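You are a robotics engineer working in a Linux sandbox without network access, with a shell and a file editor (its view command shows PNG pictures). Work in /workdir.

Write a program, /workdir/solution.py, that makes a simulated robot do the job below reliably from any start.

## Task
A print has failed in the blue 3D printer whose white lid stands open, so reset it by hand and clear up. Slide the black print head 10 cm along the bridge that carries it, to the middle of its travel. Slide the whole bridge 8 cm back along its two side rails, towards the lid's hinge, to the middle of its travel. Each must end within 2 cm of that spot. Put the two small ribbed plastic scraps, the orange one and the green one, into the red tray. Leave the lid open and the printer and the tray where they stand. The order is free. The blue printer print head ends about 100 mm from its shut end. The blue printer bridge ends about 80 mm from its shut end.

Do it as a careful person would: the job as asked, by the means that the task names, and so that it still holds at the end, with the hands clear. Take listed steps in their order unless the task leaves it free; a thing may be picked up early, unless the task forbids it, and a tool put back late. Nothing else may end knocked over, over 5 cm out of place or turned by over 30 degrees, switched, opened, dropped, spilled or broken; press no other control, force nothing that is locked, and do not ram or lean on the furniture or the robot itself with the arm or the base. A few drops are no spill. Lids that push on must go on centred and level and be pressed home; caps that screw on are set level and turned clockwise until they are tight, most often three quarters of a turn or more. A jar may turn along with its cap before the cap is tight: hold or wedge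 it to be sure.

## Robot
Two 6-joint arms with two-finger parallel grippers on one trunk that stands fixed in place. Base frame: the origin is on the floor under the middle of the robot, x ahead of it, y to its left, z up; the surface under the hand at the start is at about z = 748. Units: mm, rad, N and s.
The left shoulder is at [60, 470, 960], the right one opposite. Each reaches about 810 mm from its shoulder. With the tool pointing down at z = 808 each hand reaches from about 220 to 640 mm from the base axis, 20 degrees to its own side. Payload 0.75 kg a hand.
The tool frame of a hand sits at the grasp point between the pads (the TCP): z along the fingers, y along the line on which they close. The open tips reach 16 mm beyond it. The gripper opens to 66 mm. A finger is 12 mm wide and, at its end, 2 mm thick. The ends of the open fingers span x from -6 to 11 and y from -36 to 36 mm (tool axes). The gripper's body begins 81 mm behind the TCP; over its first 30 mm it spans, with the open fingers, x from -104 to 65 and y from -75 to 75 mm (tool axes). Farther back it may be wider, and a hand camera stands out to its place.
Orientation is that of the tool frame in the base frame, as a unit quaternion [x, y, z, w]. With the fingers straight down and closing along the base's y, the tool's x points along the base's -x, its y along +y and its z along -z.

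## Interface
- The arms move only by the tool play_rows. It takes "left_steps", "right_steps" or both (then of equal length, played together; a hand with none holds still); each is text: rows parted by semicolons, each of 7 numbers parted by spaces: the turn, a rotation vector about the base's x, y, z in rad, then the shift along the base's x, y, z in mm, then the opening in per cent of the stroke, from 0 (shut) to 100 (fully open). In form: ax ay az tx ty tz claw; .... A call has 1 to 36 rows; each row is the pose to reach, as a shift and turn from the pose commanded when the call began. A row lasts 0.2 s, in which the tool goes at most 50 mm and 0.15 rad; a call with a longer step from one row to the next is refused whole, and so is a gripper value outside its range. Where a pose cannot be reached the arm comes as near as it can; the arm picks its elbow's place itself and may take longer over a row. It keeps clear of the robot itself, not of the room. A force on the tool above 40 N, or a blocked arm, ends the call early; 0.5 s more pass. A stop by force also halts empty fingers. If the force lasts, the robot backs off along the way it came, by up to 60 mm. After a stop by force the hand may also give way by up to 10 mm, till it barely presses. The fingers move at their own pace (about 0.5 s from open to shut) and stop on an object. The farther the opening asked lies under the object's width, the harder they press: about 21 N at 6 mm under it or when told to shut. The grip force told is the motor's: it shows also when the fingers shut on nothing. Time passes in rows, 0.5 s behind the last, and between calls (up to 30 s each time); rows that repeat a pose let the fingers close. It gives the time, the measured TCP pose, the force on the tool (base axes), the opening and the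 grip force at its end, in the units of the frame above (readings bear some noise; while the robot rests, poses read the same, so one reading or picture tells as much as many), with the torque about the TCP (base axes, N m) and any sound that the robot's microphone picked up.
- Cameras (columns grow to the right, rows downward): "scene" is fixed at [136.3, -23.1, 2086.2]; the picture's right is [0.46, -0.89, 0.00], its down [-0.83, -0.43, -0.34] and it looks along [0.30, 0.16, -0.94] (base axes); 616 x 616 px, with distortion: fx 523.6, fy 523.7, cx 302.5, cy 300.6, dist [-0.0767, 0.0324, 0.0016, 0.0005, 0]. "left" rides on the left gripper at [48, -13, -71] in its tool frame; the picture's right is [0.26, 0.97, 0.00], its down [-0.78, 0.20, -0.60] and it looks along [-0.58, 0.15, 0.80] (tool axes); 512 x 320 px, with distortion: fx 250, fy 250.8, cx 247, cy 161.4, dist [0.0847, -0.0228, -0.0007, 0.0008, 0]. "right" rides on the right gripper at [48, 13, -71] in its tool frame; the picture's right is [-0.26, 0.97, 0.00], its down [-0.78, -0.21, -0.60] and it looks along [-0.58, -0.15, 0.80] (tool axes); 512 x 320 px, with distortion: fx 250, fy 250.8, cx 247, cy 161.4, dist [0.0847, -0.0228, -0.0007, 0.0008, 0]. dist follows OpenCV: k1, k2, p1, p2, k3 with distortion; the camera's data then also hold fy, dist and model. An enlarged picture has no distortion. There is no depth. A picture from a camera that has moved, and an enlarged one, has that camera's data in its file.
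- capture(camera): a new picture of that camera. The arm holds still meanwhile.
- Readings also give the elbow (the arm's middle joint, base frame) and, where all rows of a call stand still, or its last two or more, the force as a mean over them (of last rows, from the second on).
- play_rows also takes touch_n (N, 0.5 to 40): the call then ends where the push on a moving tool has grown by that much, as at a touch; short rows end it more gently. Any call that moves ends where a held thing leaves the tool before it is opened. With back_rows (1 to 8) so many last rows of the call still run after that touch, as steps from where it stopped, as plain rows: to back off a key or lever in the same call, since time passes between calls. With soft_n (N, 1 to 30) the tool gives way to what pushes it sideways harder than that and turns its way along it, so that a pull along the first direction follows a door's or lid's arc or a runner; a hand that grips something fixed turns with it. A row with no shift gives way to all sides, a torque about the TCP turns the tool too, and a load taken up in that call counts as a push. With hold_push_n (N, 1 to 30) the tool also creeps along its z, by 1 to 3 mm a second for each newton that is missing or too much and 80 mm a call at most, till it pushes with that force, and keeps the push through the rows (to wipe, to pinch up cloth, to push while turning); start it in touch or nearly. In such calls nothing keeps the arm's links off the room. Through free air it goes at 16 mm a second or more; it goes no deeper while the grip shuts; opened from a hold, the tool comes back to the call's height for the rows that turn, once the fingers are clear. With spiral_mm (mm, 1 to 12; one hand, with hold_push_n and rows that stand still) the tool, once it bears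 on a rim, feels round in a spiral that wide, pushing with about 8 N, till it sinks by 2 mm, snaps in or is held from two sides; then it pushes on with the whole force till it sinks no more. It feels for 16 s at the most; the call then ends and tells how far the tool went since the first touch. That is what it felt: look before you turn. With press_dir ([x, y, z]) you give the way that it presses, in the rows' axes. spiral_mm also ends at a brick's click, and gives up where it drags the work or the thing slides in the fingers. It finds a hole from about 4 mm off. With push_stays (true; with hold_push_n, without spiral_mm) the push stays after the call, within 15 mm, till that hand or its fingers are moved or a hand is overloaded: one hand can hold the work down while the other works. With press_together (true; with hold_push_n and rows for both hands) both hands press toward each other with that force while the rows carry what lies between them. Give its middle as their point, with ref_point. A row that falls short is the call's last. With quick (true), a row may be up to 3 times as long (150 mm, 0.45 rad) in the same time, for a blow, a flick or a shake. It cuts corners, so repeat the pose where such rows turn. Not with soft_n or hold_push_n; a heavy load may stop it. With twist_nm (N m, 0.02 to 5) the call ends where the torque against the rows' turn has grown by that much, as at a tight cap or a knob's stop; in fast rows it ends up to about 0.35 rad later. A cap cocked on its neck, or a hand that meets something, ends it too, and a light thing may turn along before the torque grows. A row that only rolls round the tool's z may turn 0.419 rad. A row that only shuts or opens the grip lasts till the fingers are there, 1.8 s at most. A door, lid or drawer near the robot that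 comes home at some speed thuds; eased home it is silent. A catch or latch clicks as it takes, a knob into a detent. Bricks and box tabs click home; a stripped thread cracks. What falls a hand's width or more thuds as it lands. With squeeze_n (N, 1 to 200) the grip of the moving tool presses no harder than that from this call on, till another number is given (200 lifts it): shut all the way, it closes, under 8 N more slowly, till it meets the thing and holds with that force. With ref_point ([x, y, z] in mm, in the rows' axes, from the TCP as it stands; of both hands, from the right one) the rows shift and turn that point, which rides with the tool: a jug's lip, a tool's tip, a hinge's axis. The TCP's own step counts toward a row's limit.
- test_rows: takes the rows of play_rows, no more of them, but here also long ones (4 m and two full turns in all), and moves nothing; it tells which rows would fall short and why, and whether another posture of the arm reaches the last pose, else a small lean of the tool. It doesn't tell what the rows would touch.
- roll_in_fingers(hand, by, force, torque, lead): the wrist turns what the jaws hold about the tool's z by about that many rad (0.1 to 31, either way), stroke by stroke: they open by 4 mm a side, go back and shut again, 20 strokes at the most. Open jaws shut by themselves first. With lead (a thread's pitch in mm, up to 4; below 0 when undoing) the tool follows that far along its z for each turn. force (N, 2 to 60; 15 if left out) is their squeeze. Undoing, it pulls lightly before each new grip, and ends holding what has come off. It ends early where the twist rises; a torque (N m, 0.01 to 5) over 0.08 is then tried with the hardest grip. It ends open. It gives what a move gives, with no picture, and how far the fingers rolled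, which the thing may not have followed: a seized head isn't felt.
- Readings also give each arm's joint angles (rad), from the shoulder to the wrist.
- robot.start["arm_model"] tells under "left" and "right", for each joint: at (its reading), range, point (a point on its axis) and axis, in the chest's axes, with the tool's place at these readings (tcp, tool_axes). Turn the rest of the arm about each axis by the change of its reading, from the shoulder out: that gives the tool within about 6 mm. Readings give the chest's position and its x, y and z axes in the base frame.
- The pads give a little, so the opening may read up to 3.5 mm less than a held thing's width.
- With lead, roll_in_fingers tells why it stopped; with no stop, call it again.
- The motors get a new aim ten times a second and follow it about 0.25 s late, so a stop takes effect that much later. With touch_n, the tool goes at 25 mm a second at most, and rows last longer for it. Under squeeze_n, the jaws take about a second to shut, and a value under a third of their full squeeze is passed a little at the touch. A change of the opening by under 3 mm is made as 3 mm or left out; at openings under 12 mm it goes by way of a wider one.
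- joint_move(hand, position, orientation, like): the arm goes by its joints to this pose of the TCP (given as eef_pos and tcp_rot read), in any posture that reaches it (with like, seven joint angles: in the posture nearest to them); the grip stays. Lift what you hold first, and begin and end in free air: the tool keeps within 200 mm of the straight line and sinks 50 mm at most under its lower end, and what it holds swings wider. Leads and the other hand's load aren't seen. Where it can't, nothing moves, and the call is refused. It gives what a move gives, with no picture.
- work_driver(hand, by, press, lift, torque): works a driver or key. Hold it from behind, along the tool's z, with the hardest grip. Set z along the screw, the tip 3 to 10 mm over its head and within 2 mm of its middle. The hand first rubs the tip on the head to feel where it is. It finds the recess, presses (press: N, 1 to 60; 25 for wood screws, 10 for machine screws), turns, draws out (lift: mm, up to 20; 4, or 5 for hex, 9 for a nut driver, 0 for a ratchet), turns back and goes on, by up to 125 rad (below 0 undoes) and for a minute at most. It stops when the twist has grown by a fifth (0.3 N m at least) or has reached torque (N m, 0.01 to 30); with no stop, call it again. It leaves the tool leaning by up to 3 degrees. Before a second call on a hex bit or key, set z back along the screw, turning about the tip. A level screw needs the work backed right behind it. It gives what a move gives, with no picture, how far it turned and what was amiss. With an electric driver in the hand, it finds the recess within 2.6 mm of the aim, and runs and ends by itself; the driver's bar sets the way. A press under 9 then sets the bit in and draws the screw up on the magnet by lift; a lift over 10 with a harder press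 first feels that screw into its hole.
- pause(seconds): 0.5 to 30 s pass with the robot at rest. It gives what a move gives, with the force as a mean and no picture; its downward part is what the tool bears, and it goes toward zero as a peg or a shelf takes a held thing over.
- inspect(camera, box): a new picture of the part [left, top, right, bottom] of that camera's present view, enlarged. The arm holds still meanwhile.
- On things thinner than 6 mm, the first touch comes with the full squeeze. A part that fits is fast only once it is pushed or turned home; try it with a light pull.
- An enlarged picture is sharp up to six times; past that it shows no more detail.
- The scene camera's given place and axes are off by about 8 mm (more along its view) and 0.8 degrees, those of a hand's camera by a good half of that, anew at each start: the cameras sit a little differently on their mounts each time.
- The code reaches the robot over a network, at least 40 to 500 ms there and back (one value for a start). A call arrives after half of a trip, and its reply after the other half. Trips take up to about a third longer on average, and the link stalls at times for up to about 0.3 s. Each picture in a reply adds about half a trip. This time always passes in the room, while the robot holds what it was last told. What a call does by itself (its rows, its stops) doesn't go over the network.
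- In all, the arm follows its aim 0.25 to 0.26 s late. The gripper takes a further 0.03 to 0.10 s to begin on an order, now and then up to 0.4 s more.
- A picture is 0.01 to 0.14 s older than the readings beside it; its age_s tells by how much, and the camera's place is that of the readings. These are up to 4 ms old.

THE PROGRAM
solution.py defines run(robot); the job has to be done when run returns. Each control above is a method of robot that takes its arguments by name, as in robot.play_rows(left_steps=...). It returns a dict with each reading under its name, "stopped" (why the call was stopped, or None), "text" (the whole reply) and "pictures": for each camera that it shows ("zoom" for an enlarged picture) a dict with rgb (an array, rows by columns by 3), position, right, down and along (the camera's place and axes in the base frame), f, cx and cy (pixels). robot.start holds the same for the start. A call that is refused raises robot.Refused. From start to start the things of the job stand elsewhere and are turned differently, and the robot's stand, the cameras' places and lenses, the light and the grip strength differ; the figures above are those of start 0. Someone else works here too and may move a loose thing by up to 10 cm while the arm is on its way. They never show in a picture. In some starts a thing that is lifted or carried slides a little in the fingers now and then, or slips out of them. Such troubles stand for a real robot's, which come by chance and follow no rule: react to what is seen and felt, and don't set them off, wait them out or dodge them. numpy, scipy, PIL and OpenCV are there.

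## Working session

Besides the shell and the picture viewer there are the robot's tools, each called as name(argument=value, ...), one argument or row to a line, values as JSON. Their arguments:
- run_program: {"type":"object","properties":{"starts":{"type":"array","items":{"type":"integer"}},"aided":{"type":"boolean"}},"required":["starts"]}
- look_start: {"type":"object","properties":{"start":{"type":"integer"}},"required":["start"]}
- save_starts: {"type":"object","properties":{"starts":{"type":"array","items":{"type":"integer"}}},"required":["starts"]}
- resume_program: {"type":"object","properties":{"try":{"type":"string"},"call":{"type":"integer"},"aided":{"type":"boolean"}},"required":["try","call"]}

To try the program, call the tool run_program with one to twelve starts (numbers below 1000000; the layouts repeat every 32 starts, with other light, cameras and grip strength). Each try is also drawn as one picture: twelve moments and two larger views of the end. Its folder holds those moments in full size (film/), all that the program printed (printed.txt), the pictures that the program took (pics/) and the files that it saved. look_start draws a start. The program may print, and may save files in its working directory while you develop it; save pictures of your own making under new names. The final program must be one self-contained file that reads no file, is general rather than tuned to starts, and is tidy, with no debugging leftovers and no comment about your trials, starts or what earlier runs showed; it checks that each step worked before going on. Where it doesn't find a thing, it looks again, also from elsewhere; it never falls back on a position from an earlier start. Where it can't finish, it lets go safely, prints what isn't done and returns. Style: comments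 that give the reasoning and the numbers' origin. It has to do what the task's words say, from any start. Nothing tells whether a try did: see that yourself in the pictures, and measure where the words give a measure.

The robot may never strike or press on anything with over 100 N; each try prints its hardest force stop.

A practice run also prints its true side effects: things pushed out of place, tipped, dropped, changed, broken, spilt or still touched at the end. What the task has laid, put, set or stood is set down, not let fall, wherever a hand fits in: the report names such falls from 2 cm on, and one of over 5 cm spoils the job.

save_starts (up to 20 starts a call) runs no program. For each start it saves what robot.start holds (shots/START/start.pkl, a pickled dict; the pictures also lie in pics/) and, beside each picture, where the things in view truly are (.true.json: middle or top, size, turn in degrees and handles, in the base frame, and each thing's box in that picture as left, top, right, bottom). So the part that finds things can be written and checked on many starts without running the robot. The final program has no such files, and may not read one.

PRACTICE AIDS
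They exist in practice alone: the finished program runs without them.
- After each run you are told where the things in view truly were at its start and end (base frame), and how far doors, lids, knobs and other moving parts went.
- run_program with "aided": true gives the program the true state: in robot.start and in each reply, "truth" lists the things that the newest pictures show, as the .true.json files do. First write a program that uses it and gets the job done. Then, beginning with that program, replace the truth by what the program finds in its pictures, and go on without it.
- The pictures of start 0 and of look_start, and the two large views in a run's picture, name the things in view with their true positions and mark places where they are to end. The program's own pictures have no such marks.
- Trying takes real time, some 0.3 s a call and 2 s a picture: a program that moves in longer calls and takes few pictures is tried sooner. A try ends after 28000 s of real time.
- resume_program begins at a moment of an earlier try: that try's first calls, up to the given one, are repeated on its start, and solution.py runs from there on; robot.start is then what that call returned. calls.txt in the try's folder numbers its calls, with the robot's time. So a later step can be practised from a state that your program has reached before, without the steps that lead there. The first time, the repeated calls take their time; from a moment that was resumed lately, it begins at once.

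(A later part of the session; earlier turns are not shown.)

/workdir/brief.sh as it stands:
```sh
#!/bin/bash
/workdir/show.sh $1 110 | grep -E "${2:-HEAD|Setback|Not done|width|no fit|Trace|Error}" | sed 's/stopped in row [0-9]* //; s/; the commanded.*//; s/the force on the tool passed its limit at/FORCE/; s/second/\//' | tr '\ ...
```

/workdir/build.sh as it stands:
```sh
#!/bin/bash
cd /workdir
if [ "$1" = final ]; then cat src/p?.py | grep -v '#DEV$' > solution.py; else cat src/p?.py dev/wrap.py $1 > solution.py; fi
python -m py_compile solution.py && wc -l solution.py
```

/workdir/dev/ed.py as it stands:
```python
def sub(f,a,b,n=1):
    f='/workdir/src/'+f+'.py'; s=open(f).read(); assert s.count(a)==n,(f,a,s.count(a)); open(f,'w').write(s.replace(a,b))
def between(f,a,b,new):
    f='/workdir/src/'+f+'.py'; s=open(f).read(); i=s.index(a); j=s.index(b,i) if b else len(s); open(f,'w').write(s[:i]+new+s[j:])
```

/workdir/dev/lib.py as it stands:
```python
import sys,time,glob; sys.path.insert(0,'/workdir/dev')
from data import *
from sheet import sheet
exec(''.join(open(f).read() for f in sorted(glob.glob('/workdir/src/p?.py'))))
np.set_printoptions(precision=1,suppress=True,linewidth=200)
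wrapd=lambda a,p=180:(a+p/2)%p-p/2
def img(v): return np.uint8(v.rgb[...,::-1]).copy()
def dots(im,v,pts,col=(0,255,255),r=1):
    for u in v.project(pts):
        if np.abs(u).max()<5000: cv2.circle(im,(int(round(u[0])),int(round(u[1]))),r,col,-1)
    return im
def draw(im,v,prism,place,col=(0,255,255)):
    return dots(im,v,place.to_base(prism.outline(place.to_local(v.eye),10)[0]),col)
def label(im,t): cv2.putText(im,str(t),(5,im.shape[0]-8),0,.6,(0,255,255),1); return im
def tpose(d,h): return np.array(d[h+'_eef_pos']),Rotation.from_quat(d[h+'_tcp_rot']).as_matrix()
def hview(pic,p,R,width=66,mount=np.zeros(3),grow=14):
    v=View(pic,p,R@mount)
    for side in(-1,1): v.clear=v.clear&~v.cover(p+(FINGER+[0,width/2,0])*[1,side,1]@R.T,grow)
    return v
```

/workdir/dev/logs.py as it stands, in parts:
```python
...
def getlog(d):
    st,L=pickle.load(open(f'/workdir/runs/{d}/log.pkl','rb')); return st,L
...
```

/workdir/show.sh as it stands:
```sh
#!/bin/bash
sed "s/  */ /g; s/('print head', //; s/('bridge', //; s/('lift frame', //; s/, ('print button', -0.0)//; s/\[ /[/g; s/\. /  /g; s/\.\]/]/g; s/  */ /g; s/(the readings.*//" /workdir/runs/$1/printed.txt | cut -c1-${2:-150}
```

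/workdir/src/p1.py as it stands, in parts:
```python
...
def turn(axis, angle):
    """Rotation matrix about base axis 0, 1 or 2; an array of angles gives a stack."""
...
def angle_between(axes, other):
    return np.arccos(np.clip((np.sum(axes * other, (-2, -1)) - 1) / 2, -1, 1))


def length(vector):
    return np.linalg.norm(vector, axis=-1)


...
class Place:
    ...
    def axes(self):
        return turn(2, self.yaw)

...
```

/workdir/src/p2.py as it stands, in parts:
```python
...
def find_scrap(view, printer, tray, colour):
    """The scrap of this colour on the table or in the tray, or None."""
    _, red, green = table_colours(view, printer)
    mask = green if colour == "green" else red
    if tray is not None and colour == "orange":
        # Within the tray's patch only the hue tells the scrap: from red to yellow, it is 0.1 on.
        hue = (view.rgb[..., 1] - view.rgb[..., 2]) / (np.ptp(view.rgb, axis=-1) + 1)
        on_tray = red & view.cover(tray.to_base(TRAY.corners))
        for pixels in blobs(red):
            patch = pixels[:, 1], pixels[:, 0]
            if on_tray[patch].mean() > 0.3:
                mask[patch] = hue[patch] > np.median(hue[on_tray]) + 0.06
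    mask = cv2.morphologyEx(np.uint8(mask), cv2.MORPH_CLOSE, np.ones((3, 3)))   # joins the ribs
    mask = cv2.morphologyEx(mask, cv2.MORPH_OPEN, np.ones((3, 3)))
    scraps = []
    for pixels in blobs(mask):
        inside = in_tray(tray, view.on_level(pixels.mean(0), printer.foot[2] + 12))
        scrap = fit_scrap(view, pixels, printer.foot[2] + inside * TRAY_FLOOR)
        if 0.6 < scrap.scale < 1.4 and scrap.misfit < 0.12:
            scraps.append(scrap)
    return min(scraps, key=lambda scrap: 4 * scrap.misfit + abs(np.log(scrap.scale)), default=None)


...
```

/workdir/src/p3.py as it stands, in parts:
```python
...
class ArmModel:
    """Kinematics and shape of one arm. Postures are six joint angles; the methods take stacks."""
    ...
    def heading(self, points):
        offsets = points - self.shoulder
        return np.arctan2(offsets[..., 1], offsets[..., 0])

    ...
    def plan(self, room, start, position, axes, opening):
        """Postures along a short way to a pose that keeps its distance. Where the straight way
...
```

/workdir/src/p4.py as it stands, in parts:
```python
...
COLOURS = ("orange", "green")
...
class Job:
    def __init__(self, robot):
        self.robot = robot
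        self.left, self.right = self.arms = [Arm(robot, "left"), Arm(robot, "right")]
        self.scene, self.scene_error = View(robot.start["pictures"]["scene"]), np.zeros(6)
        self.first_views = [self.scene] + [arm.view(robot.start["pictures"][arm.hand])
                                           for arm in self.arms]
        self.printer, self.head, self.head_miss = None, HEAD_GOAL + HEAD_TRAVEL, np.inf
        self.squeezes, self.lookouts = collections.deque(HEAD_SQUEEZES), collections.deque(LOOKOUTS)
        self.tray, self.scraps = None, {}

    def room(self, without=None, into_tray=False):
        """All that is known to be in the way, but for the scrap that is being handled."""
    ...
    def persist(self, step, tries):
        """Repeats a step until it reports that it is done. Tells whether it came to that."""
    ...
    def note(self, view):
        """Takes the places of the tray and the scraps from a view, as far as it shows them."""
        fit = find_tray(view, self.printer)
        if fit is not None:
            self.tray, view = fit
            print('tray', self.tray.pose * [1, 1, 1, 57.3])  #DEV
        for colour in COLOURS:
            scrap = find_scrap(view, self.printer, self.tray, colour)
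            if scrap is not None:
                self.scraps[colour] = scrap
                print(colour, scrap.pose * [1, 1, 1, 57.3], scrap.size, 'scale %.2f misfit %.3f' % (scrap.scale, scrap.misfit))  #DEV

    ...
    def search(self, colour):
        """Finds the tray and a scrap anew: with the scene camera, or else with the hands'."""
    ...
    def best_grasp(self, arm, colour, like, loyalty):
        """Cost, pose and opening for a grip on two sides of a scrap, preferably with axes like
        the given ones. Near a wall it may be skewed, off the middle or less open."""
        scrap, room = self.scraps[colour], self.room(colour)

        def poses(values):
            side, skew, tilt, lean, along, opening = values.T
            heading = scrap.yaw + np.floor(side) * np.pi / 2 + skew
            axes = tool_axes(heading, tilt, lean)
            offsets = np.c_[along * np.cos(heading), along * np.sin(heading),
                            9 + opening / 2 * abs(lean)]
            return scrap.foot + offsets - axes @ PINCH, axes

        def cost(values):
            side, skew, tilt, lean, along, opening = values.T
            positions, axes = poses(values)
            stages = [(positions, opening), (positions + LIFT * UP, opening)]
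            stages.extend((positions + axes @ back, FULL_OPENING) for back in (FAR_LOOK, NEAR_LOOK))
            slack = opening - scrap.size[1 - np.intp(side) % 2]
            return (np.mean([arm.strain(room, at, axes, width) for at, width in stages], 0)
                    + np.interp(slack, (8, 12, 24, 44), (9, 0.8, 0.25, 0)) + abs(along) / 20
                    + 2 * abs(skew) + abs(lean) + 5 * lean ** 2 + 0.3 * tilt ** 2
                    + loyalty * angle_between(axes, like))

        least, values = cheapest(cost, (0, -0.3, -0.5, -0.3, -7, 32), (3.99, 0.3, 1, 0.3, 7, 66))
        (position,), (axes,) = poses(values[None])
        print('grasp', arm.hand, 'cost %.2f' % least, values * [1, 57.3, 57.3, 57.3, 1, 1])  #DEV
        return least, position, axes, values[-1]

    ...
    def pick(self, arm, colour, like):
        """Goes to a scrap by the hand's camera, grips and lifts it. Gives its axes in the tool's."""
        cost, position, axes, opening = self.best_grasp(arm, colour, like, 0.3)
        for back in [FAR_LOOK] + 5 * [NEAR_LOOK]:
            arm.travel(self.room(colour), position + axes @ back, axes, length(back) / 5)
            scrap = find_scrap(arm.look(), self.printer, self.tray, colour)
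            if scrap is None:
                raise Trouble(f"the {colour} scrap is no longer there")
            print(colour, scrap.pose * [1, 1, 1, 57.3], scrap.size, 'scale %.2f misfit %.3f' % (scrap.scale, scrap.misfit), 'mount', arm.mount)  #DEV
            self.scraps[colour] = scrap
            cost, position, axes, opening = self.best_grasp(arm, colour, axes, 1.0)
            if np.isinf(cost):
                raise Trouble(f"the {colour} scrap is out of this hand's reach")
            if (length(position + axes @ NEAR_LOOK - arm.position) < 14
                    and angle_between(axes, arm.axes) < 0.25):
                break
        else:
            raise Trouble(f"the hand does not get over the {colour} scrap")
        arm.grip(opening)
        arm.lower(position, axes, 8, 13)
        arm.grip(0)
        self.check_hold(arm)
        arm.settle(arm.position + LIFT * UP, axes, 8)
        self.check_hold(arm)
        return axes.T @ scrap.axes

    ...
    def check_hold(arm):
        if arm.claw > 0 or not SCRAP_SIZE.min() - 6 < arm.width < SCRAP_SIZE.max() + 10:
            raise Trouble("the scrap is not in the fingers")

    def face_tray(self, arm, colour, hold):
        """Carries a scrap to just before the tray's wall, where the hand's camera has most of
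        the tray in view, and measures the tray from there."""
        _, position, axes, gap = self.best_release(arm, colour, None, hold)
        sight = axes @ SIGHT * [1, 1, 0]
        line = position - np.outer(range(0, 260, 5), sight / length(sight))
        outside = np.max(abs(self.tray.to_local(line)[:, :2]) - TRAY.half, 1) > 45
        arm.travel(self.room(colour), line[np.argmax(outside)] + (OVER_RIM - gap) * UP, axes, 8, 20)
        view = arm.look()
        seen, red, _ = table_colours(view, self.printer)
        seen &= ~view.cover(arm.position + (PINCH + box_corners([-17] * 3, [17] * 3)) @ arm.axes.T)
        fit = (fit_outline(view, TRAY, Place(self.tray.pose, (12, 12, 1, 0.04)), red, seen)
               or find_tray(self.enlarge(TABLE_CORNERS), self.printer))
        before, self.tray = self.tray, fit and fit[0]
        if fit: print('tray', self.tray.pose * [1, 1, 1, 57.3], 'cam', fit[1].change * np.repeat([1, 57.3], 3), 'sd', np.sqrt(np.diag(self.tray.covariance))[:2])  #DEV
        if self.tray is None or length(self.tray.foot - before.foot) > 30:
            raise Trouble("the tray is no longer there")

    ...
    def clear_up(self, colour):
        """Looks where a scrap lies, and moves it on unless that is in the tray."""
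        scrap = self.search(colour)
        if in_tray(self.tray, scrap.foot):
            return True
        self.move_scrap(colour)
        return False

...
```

```bash
cd /workdir && ./show.sh 017_start250 150 | awk '/face_tray/{f=1} /park/{f=0} f||/^tray/' | sed 's/ lead.* F / F /'
```

```text
tray [664.8 195 742.8 105.6]
 #79 l face_tray to [556 142 821] err [-1 2.2 -2 ] way ++-++- F [-11 12 3] w 21.5 bend 1.17
 #80 pic13 left [97.9), 77.8), 1.5)]
 #81 pic14 scene 
tray [664.1 195.6 742.9 105.9] cam [-0.2 0.5 4.4 -0.1 -0.1 0 ] sd [13.4 13.3]
release left cost 2.06 [-23.9 -4.9 0.1 36.6 43.9 -4.3] bend 0.63 [17 49 40 16 42 53 9 137]
 #82 l set_down to [671 173 820] err [0.2 4.4 -2.1] way ++--++ F [-22 14 2] w 21.3 bend 0.66
 #83 l settle to [671 176 805] err [2.4 -1.7 0.1] way ++---- F [-21 12 4] w 21.3 bend 0.63
 #84 l settle to [671 173 791] err [0.3 1.1 2.5] way -+++-- F [4 -3 4] w 21.3 bend 0.65
 #85 l lower to [671 173 788] err [0.3 0.3 -1.6] way -+-++- F [-20 15 5] w 21.3 bend 0.63
 #86 l lower to [671 173 785] err [-0.6 -0.4 -1.8] way -+++-- F [-6 4 4] w 21.3 bend 0.64
 #87 l lower to [671 173 782] err [-0.7 -0.7 0.5] way ++---+ F [-20 13 8] w 21.3 bend 0.64
 #88 l lower to [671 173 779] err [0.3 -1.3 3.8] way ++-+-- F [-19 13 8] w 21.3 bend 0.63
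 #89 l lower to [671 173 776] err [2.2 -2.1 6.8] way ++-+-- F [-16 10 10] w 21.3 bend 0.62
 #92 l settle to [671 173 820] err [-2.3 1.1 -11.2] way +-+-++ F [-2 2 -7] w 37.2 bend 0.63
 #93 l set_down to [637 167 856] err [1.1 -1.8 4.4] way --+++- F [19 -14 -5] w 37.2 bend 0.85
tray [673.7 194.2 742.8 108 ]
tray [673.2 194.4 742.9 107.9]
 #111 l face_tray to [559 169 816] err [-0.4 -0.6 5 ] way ++-++- F [-13 13 1] w 32.5 bend 0.88
 #112 pic19 left [97.9), 77.8), 1.5)]
tray [683.4 196.3 743.2 107 ] cam [-1.8 -0.3 -7.2 -4.8 2.7 2.2] sd [5.2 6.1]
release left cost 2.80 [37.3 9.9 11.5 55.8 40.6 9.6] bend 0.51 [23 42 41 50 10 64 9 16]
 #113 l set_down to [660 227 817] err [-0.2 -1.9 -3.3] way ++--++ F [-23 14 3] w 32.1 bend 0.50
 #114 l settle to [660 226 801] err [-0.5 -0.2 0.6] way ++++-- F [6 -5 5] w 32.1 bend 0.53
 #115 l settle to [660 227 788] err [-0.8 0.6 0.1] way ++-+-- F [-21 13 5] w 32.1 bend 0.53
 #116 l lower to [660 227 785] err [1.2 0 -0.4] way ++-+-+ F [-21 13 6] w 32.1 bend 0.51
 #117 l lower to [660 227 782] err [1.9 0 1.4] way ++++-- F [5 -3 4] w 32.1 bend 0.51
 #118 l lower to [660 227 779] err [1.5 0.9 1.8] way -+--+- F [-21 15 7] w 31.9 bend 0.51
 #120 l settle to [660 227 817] err [1.3 0.3 -7.5] way +---++ F [16 -10 -8] w 47.9 bend 0.50
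 #121 l set_down to [633 208 855] err [-0 0.2 3.7] way --+-+- F [23 -14 -5] w 47.9 bend 0.65
tray [673.1 194.8 743.1 108 ]
tray [683.8 204.4 745.9 106.3]
```

```bash
cd /workdir/dev && python - <<'EOF'
from ed import *
sub('p2','if 0.6 < scrap.scale < 1.4 and scrap.misfit < 0.12:','if 0.55 < scrap.scale < 1.4 and scrap.misfit < 0.15:')
sub('p4','''        self.tray, self.scraps = None, {}
''','''        self.tray, self.scraps, self.failed_grasps = None, {}, []
''')
sub('p4','''        scrap, room = self.scraps[colour], self.room(colour)

''','''        scrap, room = self.scraps[colour], self.room(colour)
        failed = [axes for foot, axes in self.failed_grasps if length(foot - scrap.foot) < 25]

''')
sub('p4','''                    + loyalty * angle_between(axes, like))
''','''                    + loyalty * angle_between(axes, like)
                    + sum(np.maximum(0, 0.6 - angle_between(axes, other)) for other in failed))
''')
sub('p4','''        cost, position, axes, opening = self.best_grasp(arm, colour, like, 0.3)
''','''        cost, position, axes, opening = self.best_grasp(arm, colour, like, 0.3)
        self.failed_grasps.append((self.scraps[colour].foot, axes))     # until it has worked
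''')
sub('p4','''        self.check_hold(arm)
        return axes.T @ scrap.axes''','''        self.check_hold(arm)
        self.failed_grasps.pop()
        return axes.T @ scrap.axes''')
sub('p4','''    for colour in COLOURS:
        if not job.persist(lambda: job.clear_up(colour), 8):
            print(f"Not done: the {colour} scrap is not in the tray.")
''','''    # The first scrap is looked at again at the end, as the second may have disturbed it.
    cleared = {colour: job.persist(lambda: job.clear_up(colour), 8)
               for colour in (*COLOURS, COLOURS[0])}
    for colour in COLOURS:
        if not cleared[colour]:
            print(f"Not done: the {colour} scrap is not in the tray.")
''')
EOF
cd ..; ./build.sh; cd dev; python logs.py 017_start250:13,19 016_start31:12,13,14,15; ../show.sh 016_start31 | grep -E "pic1[0-9]|^tray|Setback"
```

```text
1297 solution.py
 #57 pic10 scene 
tray [642.7 96 745.6 -31.8]
 #59 pic11 left [94.4), 80.2), 1.5)]
 #61 pic12 left [94.4), 80.2), 1.5)]
 #71 pic13 left [94.4), 80.2), 1.5)]
tray [659.6 121.6 745.6 -32.1] cam [-2.9 -4.4 0.4 1.2 -1.8 -5.4] sd [5 7]
Setback: the tray is no longer there
 #73 pic14 left [94.4), 80.2), 1.5)]
tray [661.6 129 745.6 -30.9] cam [-0.3 -1.3 0.4 1.4 -1.4 -4.3] sd [4.9 6.5]
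 #81 pic15 scene 
tray [643.2 96 745.5 -31.8]
 #82 pic16 scene 
tray [642.8 96 745.6 -31.8]
 #84 pic17 left [94.4), 80.2), 1.5)]
 #86 pic18 left [94.4), 80.2), 1.5)]
 #96 pic19 left [94.4), 80.2), 1.5)]
tray [656.8 120.7 745.6 -31.9] cam [-2.4 -4.3 0.6 1.2 -2.1 -5.1] sd [5.2 6.8]
tray [643.8 96.2 745.6 148.2]
```

View /workdir/view/a.png

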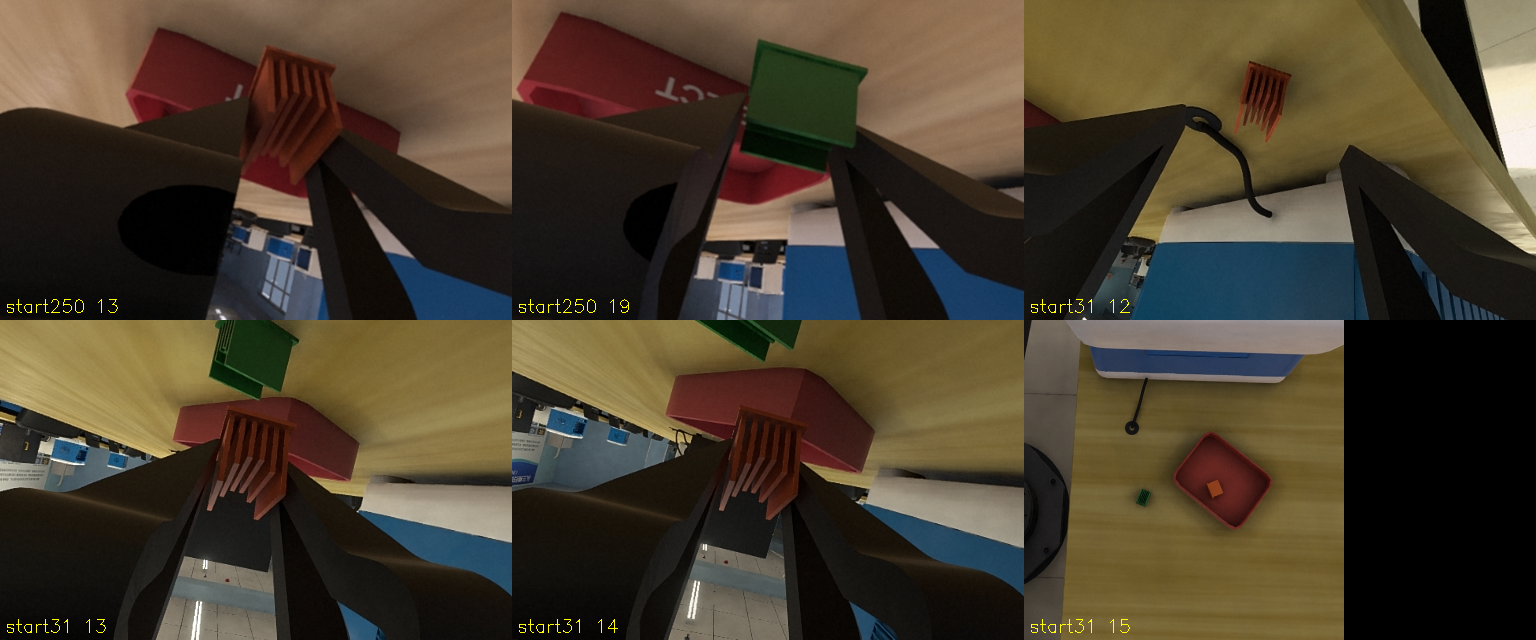

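```bash
cd /workdir/dev && python - <<'EOF'
from ed import *
sub('p4','length(self.tray.foot - before.foot) > 30','length(self.tray.foot - before.foot) > 40')
EOF
cd .. && ./build.sh
```

```text
1297 solution.py
```

run_program(
  starts=[244,284,262,263,264,266,267,271,277,285,286,287],
  aided=true,
)

```text
start 244: the program ran to its end; ended at 204 s after 127 calls; force stops 0; side effects: none; picture: runs/018_start244/film.png
truly, at the start (base frame, mm): blue printer print head middle [668.0, 468.0, 1082.0], slid to 0.0 (shut 0.0, open 200.0); blue printer bridge middle [539.0, 471.0, 1087.0], slid to 160.0 (shut 0.0, open 165.0); support scrap middle [450.0, 130.0, 764.0], turned 7.0 degrees; reject tray middle [568.0, -15.0, 776.0], turned -6.0 degrees; support scrap middle [348.0, -13.0, 764.0], turned 165.0 degrees
truly, at the end (base frame, mm): blue printer print head middle [571.0, 394.0, 1080.0], slid to 92.5 (shut 0.0, open 200.0); blue printer bridge middle [534.0, 391.0, 1086.0], slid to 80.2 (shut 0.0, open 165.0); support scrap middle [521.0, -28.0, 768.0], turned 28.0 degrees; reject tray middle [570.0, -13.0, 776.0], turned -6.0 degrees; support scrap middle [557.0, 3.0, 768.0], turned 125.0 degrees; filament spool middle [370.0, 393.0, 902.0], turned -93.0 degrees
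truly, parts that move: blue printer print head slides from 0 (shut) to 200 (open) mm: 0 at the start, 0 to 92.5 on the way, 92.5 at the end; blue printer bridge slides from 0 (shut) to 165 (open) mm: 160 at the start, 76.3 to 160 on the way, 80.2 at the end; blue printer door turns from 0 (shut) to 110 (open) degrees: 0 at the start, 0 to 0 on the way, 0 at the end; blue printer lift frame slides from 0 (shut) to 144 (open) mm: 0.4 at the start, 0.4 to 1.7 on the way, 1.7 at the end; blue printer lid turns from 0 (shut) to 100 (open) degrees: 100 at the start, 100 to 100 on the way, 100 at the end

start 284: the program ran to its end; ended at 175 s after 132 calls; force stops 0; side effects: none; picture: runs/018_start284/film.png
truly, at the start (base frame, mm): blue printer print head middle [693.0, 357.0, 1076.0], slid to 0.0 (shut 0.0, open 200.0); blue printer bridge middle [565.0, 368.0, 1082.0], slid to 160.0 (shut 0.0, open 165.0); support scrap middle [388.0, -191.0, 758.0], turned -140.0 degrees; reject tray middle [594.0, -75.0, 770.0], turned -44.0 degrees; support scrap middle [481.0, -231.0, 758.0], turned 127.0 degrees
truly, at the end (base frame, mm): blue printer print head middle [584.0, 288.0, 1075.0], slid to 99.8 (shut 0.0, open 200.0); blue printer bridge middle [555.0, 287.0, 1081.0], slid to 78.4 (shut 0.0, open 165.0); support scrap middle [570.0, -65.0, 762.0], turned -137.0 degrees; reject tray middle [597.0, -73.0, 770.0], turned -45.0 degrees; support scrap middle [610.0, -74.0, 762.0], turned 112.0 degrees; filament spool middle [391.0, 301.0, 897.0], turned -97.0 degrees
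truly, parts that move: blue printer print head slides from 0 (shut) to 200 (open) mm: 0 at the start, 0 to 100.7 on the way, 99.8 at the end; blue printer bridge slides from 0 (shut) to 165 (open) mm: 160 at the start, 78.4 to 160 on the way, 78.4 at the end; blue printer door turns from 0 (shut) to 110 (open) degrees: 0 at the start, 0 to 0 on the way, 0 at the end; blue printer lift frame slides from 0 (shut) to 144 (open) mm: 0.4 at the start, 0.4 to 1.6 on the way, 1.6 at the end; blue printer lid turns from 0 (shut) to 100 (open) degrees: 100 at the start, 100 to 100 on the way, 100 at the end

start 262: the simulator could not run this start; take another

start 263: the program ran to its end; ended at 179 s after 125 calls; force stops 0; side effects: none; picture: runs/018_start263/film.png
truly, at the start (base frame, mm): blue printer print head middle [720.0, 461.0, 1074.0], slid to 0.0 (shut 0.0, open 200.0); blue printer bridge middle [591.0, 462.0, 1080.0], slid to 160.0 (shut 0.0, open 165.0); support scrap middle [429.0, -103.0, 756.0], turned -168.0 degrees; reject tray middle [610.0, -53.0, 769.0], turned -54.0 degrees; support scrap middle [437.0, 49.0, 756.0], turned 84.0 degrees
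truly, at the end (base frame, mm): blue printer print head middle [625.0, 383.0, 1073.0], slid to 90.9 (shut 0.0, open 200.0); blue printer bridge middle [587.0, 380.0, 1079.0], slid to 77.9 (shut 0.0, open 165.0); support scrap middle [616.0, -68.0, 760.0], turned -143.0 degrees; reject tray middle [612.0, -51.0, 769.0], turned -54.0 degrees; support scrap middle [569.0, -41.0, 760.0], turned 45.0 degrees; filament spool middle [423.0, 382.0, 895.0], turned -93.0 degrees
truly, parts that move: blue printer print head slides from 0 (shut) to 200 (open) mm: 0 at the start, 0 to 90.9 on the way, 90.9 at the end; blue printer bridge slides from 0 (shut) to 165 (open) mm: 160 at the start, 77.6 to 160 on the way, 77.9 at the end; blue printer lid turns from 0 (shut) to 100 (open) degrees: 100 at the start, 100 to 100 on the way, 100 at the end; blue printer lift frame slides from 0 (shut) to 144 (open) mm: 0.4 at the start, 0.4 to 1.5 on the way, 1.5 at the end; blue printer door turns from 0 (shut) to 110 (open) degrees: 0 at the start, 0 to 0 on the way, 0 at the end

start 264: the program ran to its end; ended at 204 s after 138 calls; force stops 0; side effects: none; picture: runs/018_start264/film.png
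truly, at the start (base frame, mm): blue printer print head middle [664.0, 615.0, 1082.0], slid to 0.0 (shut 0.0, open 200.0); blue printer bridge middle [536.0, 597.0, 1088.0], slid to 160.0 (shut 0.0, open 165.0); support scrap middle [408.0, 147.0, 764.0], turned 129.0 degrees; reject tray middle [669.0, 126.0, 777.0], turned -16.0 degrees; support scrap middle [503.0, -45.0, 764.0], turned -102.0 degrees; blue printer door middle [505.0, 670.0, 992.0], turned to 0.0 degrees (shut 0.0, open 110.0); blue printer power switch middle [388.0, 660.0, 864.0], turned to -12.0 degrees (shut -12.0, open 12.0); filament spool middle [382.0, 494.0, 903.0], turned -84.0 degrees
truly, at the end (base frame, mm): blue printer print head middle [568.0, 525.0, 1081.0], slid to 104.6 (shut 0.0, open 200.0); blue printer bridge middle [544.0, 518.0, 1087.0], slid to 79.9 (shut 0.0, open 165.0); support scrap middle [651.0, 167.0, 768.0], turned 86.0 degrees; reject tray middle [669.0, 126.0, 777.0], turned -16.0 degrees; support scrap middle [602.0, 116.0, 768.0], turned -44.0 degrees; filament spool middle [382.0, 494.0, 903.0], turned -84.0 degrees
truly, parts that move: blue printer print head slides from 0 (shut) to 200 (open) mm: 0 at the start, 0 to 104.6 on the way, 104.6 at the end; blue printer bridge slides from 0 (shut) to 165 (open) mm: 160 at the start, 79.4 to 160 on the way, 79.9 at the end; blue printer door turns from 0 (shut) to 110 (open) degrees: 0 at the start, 0 to 0 on the way, 0 at the end; blue printer power switch turns from -12 (shut) to 12 (open) degrees: -12 at the start, -12 to -12 on the way, -12 at the end; blue printer lid turns from 0 (shut) to 100 (open) degrees: 100 at the start, 100 to 100 on the way, 100 at the end; blue printer lift frame slides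 from 0 (shut) to 144 (open) mm: 0.4 at the start, 0.4 to 1.5 on the way, 1.5 at the end

start 266: the program ran to its end; ended at 218 s after 137 calls; force stops 0; side effects: none; picture: runs/018_start266/film.png
truly, at the start (base frame, mm): blue printer print head middle [699.0, 239.0, 1072.0], slid to 0.0 (shut 0.0, open 200.0); blue printer bridge middle [571.0, 250.0, 1077.0], slid to 160.0 (shut 0.0, open 165.0); support scrap middle [445.0, -63.0, 754.0], turned 92.0 degrees; reject tray middle [560.0, -203.0, 766.0], turned 80.0 degrees; support scrap middle [390.0, -382.0, 754.0], turned -20.0 degrees; blue printer door middle [556.0, 327.0, 981.0], turned to 0.0 degrees (shut 0.0, open 110.0); filament spool middle [398.0, 182.0, 892.0], turned -97.0 degrees; blue printer level button middle [583.0, 322.0, 856.0], slid to -0.0 (shut 0.0, open 3.0)
truly, at the end (base frame, mm): blue printer print head middle [594.0, 170.0, 1070.0], slid to 96.0 (shut 0.0, open 200.0); blue printer bridge middle [561.0, 169.0, 1076.0], slid to 78.6 (shut 0.0, open 165.0); support scrap middle [569.0, -203.0, 758.0], turned -4.0 degrees; reject tray middle [565.0, -202.0, 766.0], turned 80.0 degrees; support scrap middle [549.0, -257.0, 758.0], turned -2.0 degrees; filament spool middle [398.0, 182.0, 892.0], turned -97.0 degrees
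truly, parts that move: blue printer print head slides from 0 (shut) to 200 (open) mm: 0 at the start, 0 to 96 on the way, 96 at the end; blue printer bridge slides from 0 (shut) to 165 (open) mm: 160 at the start, 78.6 to 160 on the way, 78.6 at the end; blue printer door turns from 0 (shut) to 110 (open) degrees: 0 at the start, 0 to 0 on the way, 0 at the end; blue printer level button slides from 0 (shut) to 3 (open) mm: -0 at the start, -0 to -0 on the way, -0 at the end; blue printer lid turns from 0 (shut) to 100 (open) degrees: 100 at the start, 100 to 100 on the way, 100 at the end; blue printer lift frame slides from 0 (shut) to 144 (open) mm: 0.4 at the start, 0.4 to 1.8 on the way, 1.8 at the end

start 267: the program ran to its end; ended at 216 s after 127 calls; force stops 0; side effects: none; picture: runs/018_start267/film.png
truly, at the start (base frame, mm): blue printer print head middle [726.0, 653.0, 1068.0], slid to 0.0 (shut 0.0, open 200.0); blue printer bridge middle [597.0, 638.0, 1073.0], slid to 160.0 (shut 0.0, open 165.0); support scrap middle [526.0, 122.0, 750.0], turned -4.0 degrees; reject tray middle [729.0, 235.0, 762.0], turned -4.0 degrees; support scrap middle [596.0, 163.0, 750.0], turned -78.0 degrees; blue printer lid middle [615.0, 343.0, 1260.0], turned to 100.0 degrees (shut 0.0, open 100.0); filament spool middle [441.0, 538.0, 888.0], turned -86.0 degrees; blue printer lift frame middle [648.0, 488.0, 1071.0], slid to 0.4 (shut 0.0, open 144.0)
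truly, at the end (base frame, mm): blue printer print head middle [637.0, 568.0, 1066.0], slid to 95.1 (shut 0.0, open 200.0); blue printer bridge middle [604.0, 560.0, 1072.0], slid to 81.8 (shut 0.0, open 165.0); support scrap middle [676.0, 239.0, 754.0], turned -8.0 degrees; reject tray middle [733.0, 235.0, 762.0], turned -4.0 degrees; support scrap middle [712.0, 248.0, 754.0], turned -101.0 degrees
truly, parts that move: blue printer print head slides from 0 (shut) to 200 (open) mm: 0 at the start, 0 to 95.7 on the way, 95.1 at the end; blue printer bridge slides from 0 (shut) to 165 (open) mm: 160 at the start, 73.6 to 160 on the way, 81.8 at the end; blue printer lid turns from 0 (shut) to 100 (open) degrees: 100 at the start, 100 to 100 on the way, 100 at the end; blue printer lift frame slides from 0 (shut) to 144 (open) mm: 0.4 at the start, 0.4 to 1.7 on the way, 1.7 at the end; blue printer door turns from 0 (shut) to 110 (open) degrees: 0 at the start, 0 to 0 on the way, 0 at the end

start 271: the program ran to its end; ended at 185 s after 140 calls; force stops 1, the hardest at 40 N; side effects: none; picture: runs/018_start271/film.png
truly, at the start (base frame, mm): blue printer print head middle [697.0, 241.0, 1067.0], slid to 0.0 (shut 0.0, open 200.0); blue printer bridge middle [568.0, 246.0, 1073.0], slid to 160.0 (shut 0.0, open 165.0); support scrap middle [371.0, -44.0, 749.0], turned -22.0 degrees; reject tray middle [592.0, -213.0, 761.0], turned -165.0 degrees; support scrap middle [450.0, -209.0, 749.0], turned -140.0 degrees
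truly, at the end (base frame, mm): blue printer print head middle [594.0, 168.0, 1066.0], slid to 96.7 (shut 0.0, open 200.0); blue printer bridge middle [562.0, 166.0, 1072.0], slid to 79.3 (shut 0.0, open 165.0); support scrap middle [590.0, -197.0, 753.0], turned -55.0 degrees; reject tray middle [597.0, -210.0, 761.0], turned -166.0 degrees; support scrap middle [555.0, -242.0, 753.0], turned -146.0 degrees; filament spool middle [398.0, 172.0, 887.0], turned -95.0 degrees
truly, parts that move: blue printer print head slides from 0 (shut) to 200 (open) mm: 0 at the start, 0 to 98 on the way, 96.7 at the end; blue printer bridge slides from 0 (shut) to 165 (open) mm: 160 at the start, 79.3 to 160 on the way, 79.3 at the end; blue printer lid turns from 0 (shut) to 100 (open) degrees: 100 at the start, 100 to 100 on the way, 100 at the end; blue printer lift frame slides from 0 (shut) to 144 (open) mm: 0.4 at the start, 0.4 to 1.5 on the way, 1.5 at the end; blue printer door turns from 0 (shut) to 110 (open) degrees: 0 at the start, 0 to 0 on the way, 0 at the end; blue printer power switch turns from -12 (shut) to 12 (open) degrees: -12 at the start, -12 to -12 on the way, -12 at the end

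start 277: the program ran to its end; ended at 197 s after 128 calls; force stops 0; side effects: none; picture: runs/018_start277/film.png
truly, at the start (base frame, mm): blue printer print head middle [659.0, 217.0, 1074.0], slid to 0.0 (shut 0.0, open 200.0); blue printer bridge middle [530.0, 225.0, 1080.0], slid to 160.0 (shut 0.0, open 165.0); support scrap middle [300.0, -345.0, 756.0], turned -150.0 degrees; reject tray middle [569.0, -209.0, 769.0], turned 18.0 degrees; support scrap middle [367.0, -263.0, 756.0], turned 155.0 degrees; blue printer door middle [514.0, 302.0, 984.0], turned to 0.0 degrees (shut 0.0, open 110.0); blue printer power switch middle [397.0, 315.0, 856.0], turned to -12.0 degrees (shut -12.0, open 12.0); filament spool middle [359.0, 154.0, 895.0], turned -96.0 degrees
truly, at the end (base frame, mm): blue printer print head middle [555.0, 149.0, 1073.0], slid to 97.2 (shut 0.0, open 200.0); blue printer bridge middle [523.0, 148.0, 1079.0], slid to 82.9 (shut 0.0, open 165.0); support scrap middle [550.0, -205.0, 760.0], turned -164.0 degrees; reject tray middle [571.0, -208.0, 769.0], turned 18.0 degrees; support scrap middle [596.0, -209.0, 760.0], turned -165.0 degrees; filament spool middle [359.0, 154.0, 895.0], turned -96.0 degrees; blue printer door middle [514.0, 302.0, 984.0], turned to 0.0 degrees (shut 0.0, open 110.0)
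truly, parts that move: blue printer print head slides from 0 (shut) to 200 (open) mm: 0 at the start, 0 to 99.3 on the way, 97.2 at the end; blue printer bridge slides from 0 (shut) to 165 (open) mm: 160 at the start, 82.2 to 160 on the way, 82.9 at the end; blue printer door turns from 0 (shut) to 110 (open) degrees: 0 at the start, 0 to 0 on the way, 0 at the end; blue printer power switch turns from -12 (shut) to 12 (open) degrees: -12 at the start, -12 to -12 on the way, -12 at the end; blue printer lift frame slides from 0 (shut) to 144 (open) mm: 0.4 at the start, 0.4 to 1.6 on the way, 1.6 at the end; blue printer lid turns from 0 (shut) to 100 (open) degrees: 100 at the start, 100 to 100 on the way, 100 at the end

start 285: the program ran to its end; ended at 227 s after 155 calls; force stops 0; side effects: none; picture: runs/018_start285/film.png
truly, at the start (base frame, mm): blue printer print head middle [679.0, 558.0, 1075.0], slid to 0.0 (shut 0.0, open 200.0); blue printer bridge middle [551.0, 543.0, 1081.0], slid to 160.0 (shut 0.0, open 165.0); support scrap middle [457.0, 29.0, 756.0], turned 67.0 degrees; reject tray middle [650.0, 116.0, 769.0], turned -86.0 degrees; support scrap middle [537.0, -113.0, 756.0], turned 34.0 degrees
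truly, at the end (base frame, mm): blue printer print head middle [588.0, 472.0, 1073.0], slid to 97.9 (shut 0.0, open 200.0); blue printer bridge middle [557.0, 465.0, 1079.0], slid to 81.9 (shut 0.0, open 165.0); support scrap middle [631.0, 103.0, 760.0], turned 88.0 degrees; reject tray middle [648.0, 116.0, 769.0], turned -86.0 degrees; support scrap middle [616.0, 168.0, 760.0], turned 12.0 degrees; filament spool middle [394.0, 442.0, 895.0], turned -85.0 degrees
truly, parts that move: blue printer print head slides from 0 (shut) to 200 (open) mm: 0 at the start, 0 to 99.6 on the way, 97.9 at the end; blue printer bridge slides from 0 (shut) to 165 (open) mm: 160 at the start, 75.6 to 160 on the way, 81.9 at the end; blue printer lid turns from 0 (shut) to 100 (open) degrees: 100 at the start, 100 to 100 on the way, 100 at the end; blue printer lift frame slides from 0 (shut) to 144 (open) mm: 0.4 at the start, 0.4 to 2.5 on the way, 2.5 at the end; blue printer door turns from 0 (shut) to 110 (open) degrees: 0 at the start, 0 to 0 on the way, 0 at the end; blue printer power switch turns from -12 (shut) to 12 (open) degrees: -12 at the start, -12 to -12 on the way, -12 at the end

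start 286: the program ran to its end; ended at 217 s after 125 calls; force stops 0; side effects: none; picture: runs/018_start286/film.png
truly, at the start (base frame, mm): blue printer print head middle [618.0, 366.0, 1072.0], slid to 0.0 (shut 0.0, open 200.0); blue printer bridge middle [490.0, 349.0, 1078.0], slid to 160.0 (shut 0.0, open 165.0); support scrap middle [403.0, -232.0, 753.0], turned 40.0 degrees; reject tray middle [643.0, -93.0, 766.0], turned -173.0 degrees; support scrap middle [552.0, -269.0, 753.0], turned -73.0 degrees; blue printer door middle [459.0, 421.0, 981.0], turned to 0.0 degrees (shut 0.0, open 110.0)
truly, at the end (base frame, mm): blue printer print head middle [530.0, 276.0, 1070.0], slid to 96.5 (shut 0.0, open 200.0); blue printer bridge middle [498.0, 268.0, 1076.0], slid to 79.0 (shut 0.0, open 165.0); support scrap middle [608.0, -92.0, 757.0], turned 16.0 degrees; reject tray middle [644.0, -92.0, 766.0], turned -173.0 degrees; support scrap middle [658.0, -121.0, 757.0], turned 1.0 degrees; filament spool middle [336.0, 245.0, 892.0], turned -84.0 degrees; blue printer door middle [459.0, 421.0, 981.0], turned to 0.0 degrees (shut 0.0, open 110.0)
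truly, parts that move: blue printer print head slides from 0 (shut) to 200 (open) mm: 0 at the start, 0 to 97.2 on the way, 96.5 at the end; blue printer bridge slides from 0 (shut) to 165 (open) mm: 160 at the start, 79 to 160 on the way, 79 at the end; blue printer door turns from 0 (shut) to 110 (open) degrees: 0 at the start, 0 to 0 on the way, 0 at the end; blue printer lift frame slides from 0 (shut) to 144 (open) mm: 0.4 at the start, 0.4 to 1.8 on the way, 1.8 at the end; blue printer lid turns from 0 (shut) to 100 (open) degrees: 100 at the start, 100 to 100 on the way, 100 at the end; blue printer power switch turns from -12 (shut) to 12 (open) degrees: -12 at the start, -12 to -12 on the way, -12 at the end; blue printer stop button slides from 0 (shut) to 3 (open) mm: -0 at the start, -0 to -0 on the way, -0 at the end

start 287: the program ran to its end; ended at 232 s after 130 calls; force stops 0; side effects: support scrap was let fall 3 cm into its place; support scrap was let fall 3 cm into its place; picture: runs/018_start287/film.png
truly, at the start (base frame, mm): blue printer print head middle [673.0, 580.0, 1074.0], slid to 0.0 (shut 0.0, open 200.0); blue printer bridge middle [545.0, 564.0, 1080.0], slid to 160.0 (shut 0.0, open 165.0); support scrap middle [377.0, 198.0, 756.0], turned 33.0 degrees; reject tray middle [649.0, 103.0, 768.0], turned 148.0 degrees; support scrap middle [486.0, 48.0, 756.0], turned -106.0 degrees; blue printer power switch middle [398.0, 628.0, 856.0], turned to -12.0 degrees (shut -12.0, open 12.0)
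truly, at the end (base frame, mm): blue printer print head middle [581.0, 488.0, 1072.0], slid to 99.6 (shut 0.0, open 200.0); blue printer bridge middle [552.0, 481.0, 1078.0], slid to 76.4 (shut 0.0, open 165.0); support scrap middle [621.0, 119.0, 764.0], turned 0.0 degrees; reject tray middle [650.0, 100.0, 768.0], turned 149.0 degrees; support scrap middle [590.0, 99.0, 760.0], turned -158.0 degrees; filament spool middle [389.0, 463.0, 894.0], turned -85.0 degrees
truly, parts that move: blue printer print head slides from 0 (shut) to 200 (open) mm: 0 at the start, 0 to 99.6 on the way, 99.6 at the end; blue printer bridge slides from 0 (shut) to 165 (open) mm: 160 at the start, 72.5 to 160 on the way, 76.4 at the end; blue printer power switch turns from -12 (shut) to 12 (open) degrees: -12 at the start, -12 to -12 on the way, -12 at the end; blue printer lid turns from 0 (shut) to 100 (open) degrees: 100 at the start, 100 to 100 on the way, 100 at the end; blue printer lift frame slides from 0 (shut) to 144 (open) mm: 0.4 at the start, 0.4 to 1.9 on the way, 1.9 at the end; blue printer door turns from 0 (shut) to 110 (open) degrees: 0 at the start, 0 to 0 on the way, 0 at the end
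```

```bash
cd /workdir && for d in runs/018_*; do d=${d#runs/}; echo -n "$d: "; ./brief.sh $d "Setback|Not done|Nothing|no fit|Trace|Error"; done
```

```text
018_start244: 
018_start263: 
018_start264: Setback: the scrap is not in the fingers;
018_start266: 
018_start267: 
018_start271: Setback: (left hand): FORCE 40 N ;
018_start277: 
018_start284: 
018_start285: 
018_start286: 
018_start287: Setback: the orange scrap is no longer there;Setback: the tray is no longer there;
```

```bash
cd /workdir && ./show.sh 018_start287 150 | awk '/face_tray/{f=1} /park/{f=0} f||/^tray|^release|^grasp|Setback/' | sed 's/ way.* F / F /'; grep -h "^release" runs/01[678]*/printed.txt | awk '$4>2.2' | sed 's/  */ /g' | cut -c1-100 | sort | uniq | wc -l
```

```text
tray [628.8 86.5 748.1 148.1]
release left cost 3.29 [36.6 17.3 25.5 43.4 46.8 -0.2] bend 0.85 [39 33 32 102 9 61 8 40]
grasp left cost 0.20 [0.4 0.1 16.5 -0.1 -0 65.7]
grasp right cost 1.14 [0.1 0.9 41.2 10.6 -0 66 ]
grasp left cost 0.40 [0.5 0 26.5 0.1 -0 66 ]
grasp left cost 0.49 [0.2 -0.1 30.2 0 0 66 ]
Setback: the orange scrap is no longer there
tray [628.3 86.7 748.2 148.2]
release left cost 3.28 [37.5 16.8 27.2 42.6 47.7 0.8] bend 0.89 [41 34 32 103 10 60 9 41]
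grasp left cost 0.18 [0 0 3.1 0 -0.1 65.9]
grasp right cost 0.29 [0.6 -0 32.4 0.1 0 66 ]
grasp left cost 0.42 [0.7 -0 21 0 -0.1 66 ]
grasp left cost 0.35 [0.6 -0.1 18.9 0 -0.1 65.9]
grasp left cost 0.28 [0.1 -0.1 17.5 0.1 -0 66 ]
release left cost 2.56 [41 -21.4 11 48.2 55.1 22.6] bend 0.87 [29 28 33 109 9 22 9 56]
 #88 l face_tray to [485 118 828] err [-3.1 -2.3 -1.8] F [1 -3 4] w 22.1 bend 1.33
 #89 pic18 left [99.6), 76.4), 1.9)]
tray [654.9 117.6 748.1 147.5] cam [-4.6 -5.4 2.4 1.2 -2 -6.2] sd [4.8 6.6]
Setback: the tray is no longer there
release left cost 4.01 [37.5 33.9 25.1 45.6 54.9 -6.1] bend 0.86 [46 31 33 101 9 79 9 46]
 #90 l face_tray to [498 80 826] err [-0 2.9 -3.2] F [-8 15 4] w 22.1 bend 1.16
 #91 pic19 left [99.6), 76.4), 1.9)]
tray [658.3 126.6 748 148.7] cam [-0.6 -1.6 2.8 2 -2.1 -4.4] sd [4.8 6.3]
release left cost 4.20 [53.4 34 28.7 46.8 55.4 -1.6] bend 0.97 [51 33 31 117 9 79 10 52]
 #92 l set_down to [589 124 826] err [-0.7 -1.5 -1.4] F [-13 13 5] w 22.1 bend 0.97
 #93 l settle to [589 124 813] err [0.3 0.3 0.3] F [-11 10 6] w 22.1 bend 0.97
 #94 l lower to [589 124 810] err [0.1 0.8 -0.3] F [-13 14 6] w 22.1 bend 0.97
 #95 l lower to [589 124 807] err [-0.3 0.6 -0.6] F [-12 15 6] w 22.1 bend 0.97
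 #96 l lower to [589 124 804] err [-0.4 0.7 0.2] F [-13 13 6] w 22.1 bend 0.97
 #98 l settle to [589 124 826] err [-0.7 1.3 -6.2] F [12 -11 -9] w 38.1 bend 0.98
 #99 l set_down to [550 114 854] err [0.8 -0.2 2.3] F [13 -14 -7] w 38.1 bend 1.11
tray [628.5 86.6 748.2 148.1]
tray [628.8 86.6 748.1 148.1]
release left cost 4.06 [52.6 31.6 34.1 46.6 46.4 1.4] bend 0.91 [47 44 39 118 10 76 9 28]
grasp left cost 0.34 [1.4 -0 -20.1 0.2 -0 66 ]
grasp right cost 0.27 [2.5 -0.1 -28.4 0 0 66 ]
grasp left cost 0.52 [3.6 -0 26 -0.2 0 65.9]
grasp left cost 0.51 [3.6 0 25.3 0.2 -0 66 ]
grasp left cost 0.45 [3.7 0.1 26 -0.1 0 66 ]
release left cost 3.46 [-7.9 32.5 12.1 34.8 50.8 -29.6] bend 0.67 [25 26 43 52 10 71 8 9]
 #117 l face_tray to [502 27 826] err [-0.5 -0.1 0.8] F [-9 16 4] w 33.3 bend 1.05
 #118 pic24 left [99.6), 76.4), 1.9)]
tray [632 103 748.2 147.7] cam [-0.5 -2.9 -3.1 -2.6 2 -1.8] sd [7.8 7.7]
release left cost 4.31 [48.4 15.8 27.9 50 49.4 4.4] bend 0.90 [45 36 33 109 9 57 9 19]
 #119 l set_down to [578 114 823] err [0.7 0 0.7] F [-14 16 4] w 33.3 bend 0.91
 #120 l settle to [578 114 809] err [1.3 -1.4 1.3] F [-10 11 5] w 33.3 bend 0.90
 #121 l lower to [578 114 806] err [1.5 0.2 1.9] F [-1 1 5] w 33.3 bend 0.90
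 #122 l lower to [578 114 803] err [0.3 0.9 0.5] F [3 -4 3] w 33.3 bend 0.91
 #123 l lower to [578 114 800] err [-0.8 1.6 -1.8] F [-14 13 6] w 33.3 bend 0.91
 #125 l settle to [578 114 823] err [-0.5 2.9 -6.5] F [16 -16 -8] w 49.3 bend 0.90
 #126 l set_down to [541 104 855] err [1.1 -0.2 0.7] F [14 -16 -6] w 49.3 bend 1.02
tray [628.9 83.1 748.3 149.5]
tray [628.6 83.3 748.4 -30.4]
80
```

```bash
cd /workdir && cat dev/t_plan.py; ls runs/018_start287/film
```

```text
from lib import *
class Rb: pass
for s in (map(int,sys.argv[1:]) if sys.argv[1:] else range(32)):
    t=truth(s); r=Rb(); r.start=load(s); j=Job(r)
    j.printer=Place([*t['c'],t['z'],t['yaw']]); j.tray=Place([*t['tray']['centre'][:2],t['z'],np.radians(t['tray']['yaw'])])
    j.scraps={c:Scrap([*x['centre'][:2],t['z'],np.radians(x['yaw'])],SCRAP_SIZE,1,0) for c,x in zip(COLOURS,t['scraps'])}
    print('==',s); t0=time.time()
    rel={a:j.best_release(a,'orange') for a in j.arms}
    a=min(j.arms,key=lambda a:rel[a][0])
    for c in COLOURS: j.best_grasp(a,c,rel[a][2],0.3)
00_0s.png
01_18s.png
02_31s.png
03_52s.png
04_69s.png
05_89s.png
06_102s.png
07_130s.png
08_154s.png
09_182s.png
10_203s.png
11_232s.png
```

```bash
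cd /workdir/dev && cat > t_rel.py <<'EOF'
from logs import *
import re,os
R=[]
for d in sorted(os.listdir('../runs')):
    if int(d[:3])<int(sys.argv[1]) or not os.path.exists(f'../runs/{d}/log.pkl'): continue
    st,L=getlog(d); plan=None; done=False; out=[]; se=None
    for l in open(f'../runs/{d}/printed.txt'):
        if l.startswith('release'): plan=np.array(l.split('[')[1].split(']')[0].split(),float); hand=l.split()[1]
        if l.startswith('tray'):
            tr=np.array(l.split('[')[1].split(']')[0].split(),float)
            if se is None: se=tr
        if 'set_down' in l and abs(plan[1])<100: done=(plan,tr,hand)
        m=re.search(r'pic(\d+) scene',l)
        if m and done:
            T=L[int(m[1])]['truth']; t=[x for x in T if 'tray' in x['name']]; p,tr0,h=done; done=False
            if not t: continue
            t=t[0]; off=(turn(2,np.radians(tr0[3]))@[p[0],p[1],0])[:2]
            S=[np.array(x['centre'][:2])-t['centre'][:2]-off for x in T if 'scrap' in x['name']]; e=min(S,key=length)
            hd=ArmModel(h).heading(np.r_[tr0[:2]+off,0])+np.radians(p[3]); e=(turn(2,-hd)@[*e,0])[:2]
            R.append([*e,p[2],p[4]]); out.append(f'{h[0]} gap {p[2]:.0f} tilt {p[4]:.0f} err {np.int32(e)}')
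    if out: print(d,'scene',np.int32(se[:2]-t['centre'][:2]) if t else '',*out)
R=np.array(R); R=R[length(R[:,:2])<45]; print(R.mean(0),R.std(0))
EOF
python t_rel.py 17
```

```text
017_start244 scene [-12  -2] r gap 5 tilt 31 err [-6 -2]
017_start246 scene [ 4 -1] r gap 0 tilt 30 err [10 -2] r gap 5 tilt 20 err [0 0]
017_start247 scene [-2  0] l gap 11 tilt 41 err [-1 -2] l gap 10 tilt 46 err [-3 -8]
017_start248 scene [-12  -3] r gap 0 tilt 16 err [-9  1] r gap 0 tilt 28 err [-7  2]
017_start249 scene [0 3] r gap 3 tilt 36 err [2 1] r gap 11 tilt 27 err [-6 -1]
017_start250 scene [-13  -8] l gap 0 tilt 44 err [-19  -7] l gap 12 tilt 41 err [-7  0]
017_start251 scene [-7 -6] r gap 2 tilt 31 err [3 0] r gap 3 tilt 38 err [ 0 -7]
017_start256 scene [-17 -17] r gap 0 tilt 28 err [-4 -1] r gap 0 tilt 33 err [-22   2]
017_start257 scene [-1  8] r gap 0 tilt 16 err [ 1 11] r gap 0 tilt 32 err [-1  6]
017_start260 scene [ 0 -1] l gap 12 tilt 39 err [0 1] l gap 12 tilt 45 err [-4  0]
017_start261 scene [-4  2] r gap 0 tilt 20 err [-1  0] r gap 2 tilt 11 err [-4  3]
018_start244 scene [-16  -4] r gap 0 tilt 33 err [-44   8] r gap 1 tilt 34 err [0 0]
018_start263 scene [-7 -3] r gap 0 tilt 39 err [-7 -2] r gap 12 tilt 34 err [-6 -5]
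018_start264 scene [5 0] l gap 8 tilt 46 err [15  4] l gap 16 tilt 38 err [-28  -5]
018_start266 scene [-3  0] r gap 0 tilt 14 err [-3  1] r gap 0 tilt 1 err [-2  0]
018_start267 scene [-8 -3] l gap 10 tilt 38 err [-9  1] l gap 9 tilt 52 err [-8  5]
018_start271 scene [-7  0] r gap 0 tilt 27 err [-10   6] r gap 0 tilt 1 err [-4  0]
018_start277 scene [-8  0] r gap 0 tilt 11 err [1 2] r gap 0 tilt 15 err [-5  2]
018_start284 scene [-23 -11] r gap 0 tilt 30 err [-6 -1] r gap 2 tilt 34 err [-3 -1]
018_start285 scene [5 4] l gap 19 tilt 49 err [12  6] l gap 18 tilt 50 err [11  9]
018_start286 scene [15  7] r gap 3 tilt 29 err [8 1] r gap 10 tilt 36 err [11  1]
018_start287 scene [-21 -13] l gap 29 tilt 55 err [39 11] l gap 28 tilt 49 err [-13 -10]
[-3.2  0.8  5.9 31.8] [12.5  4.9  7.5 13. ]
```

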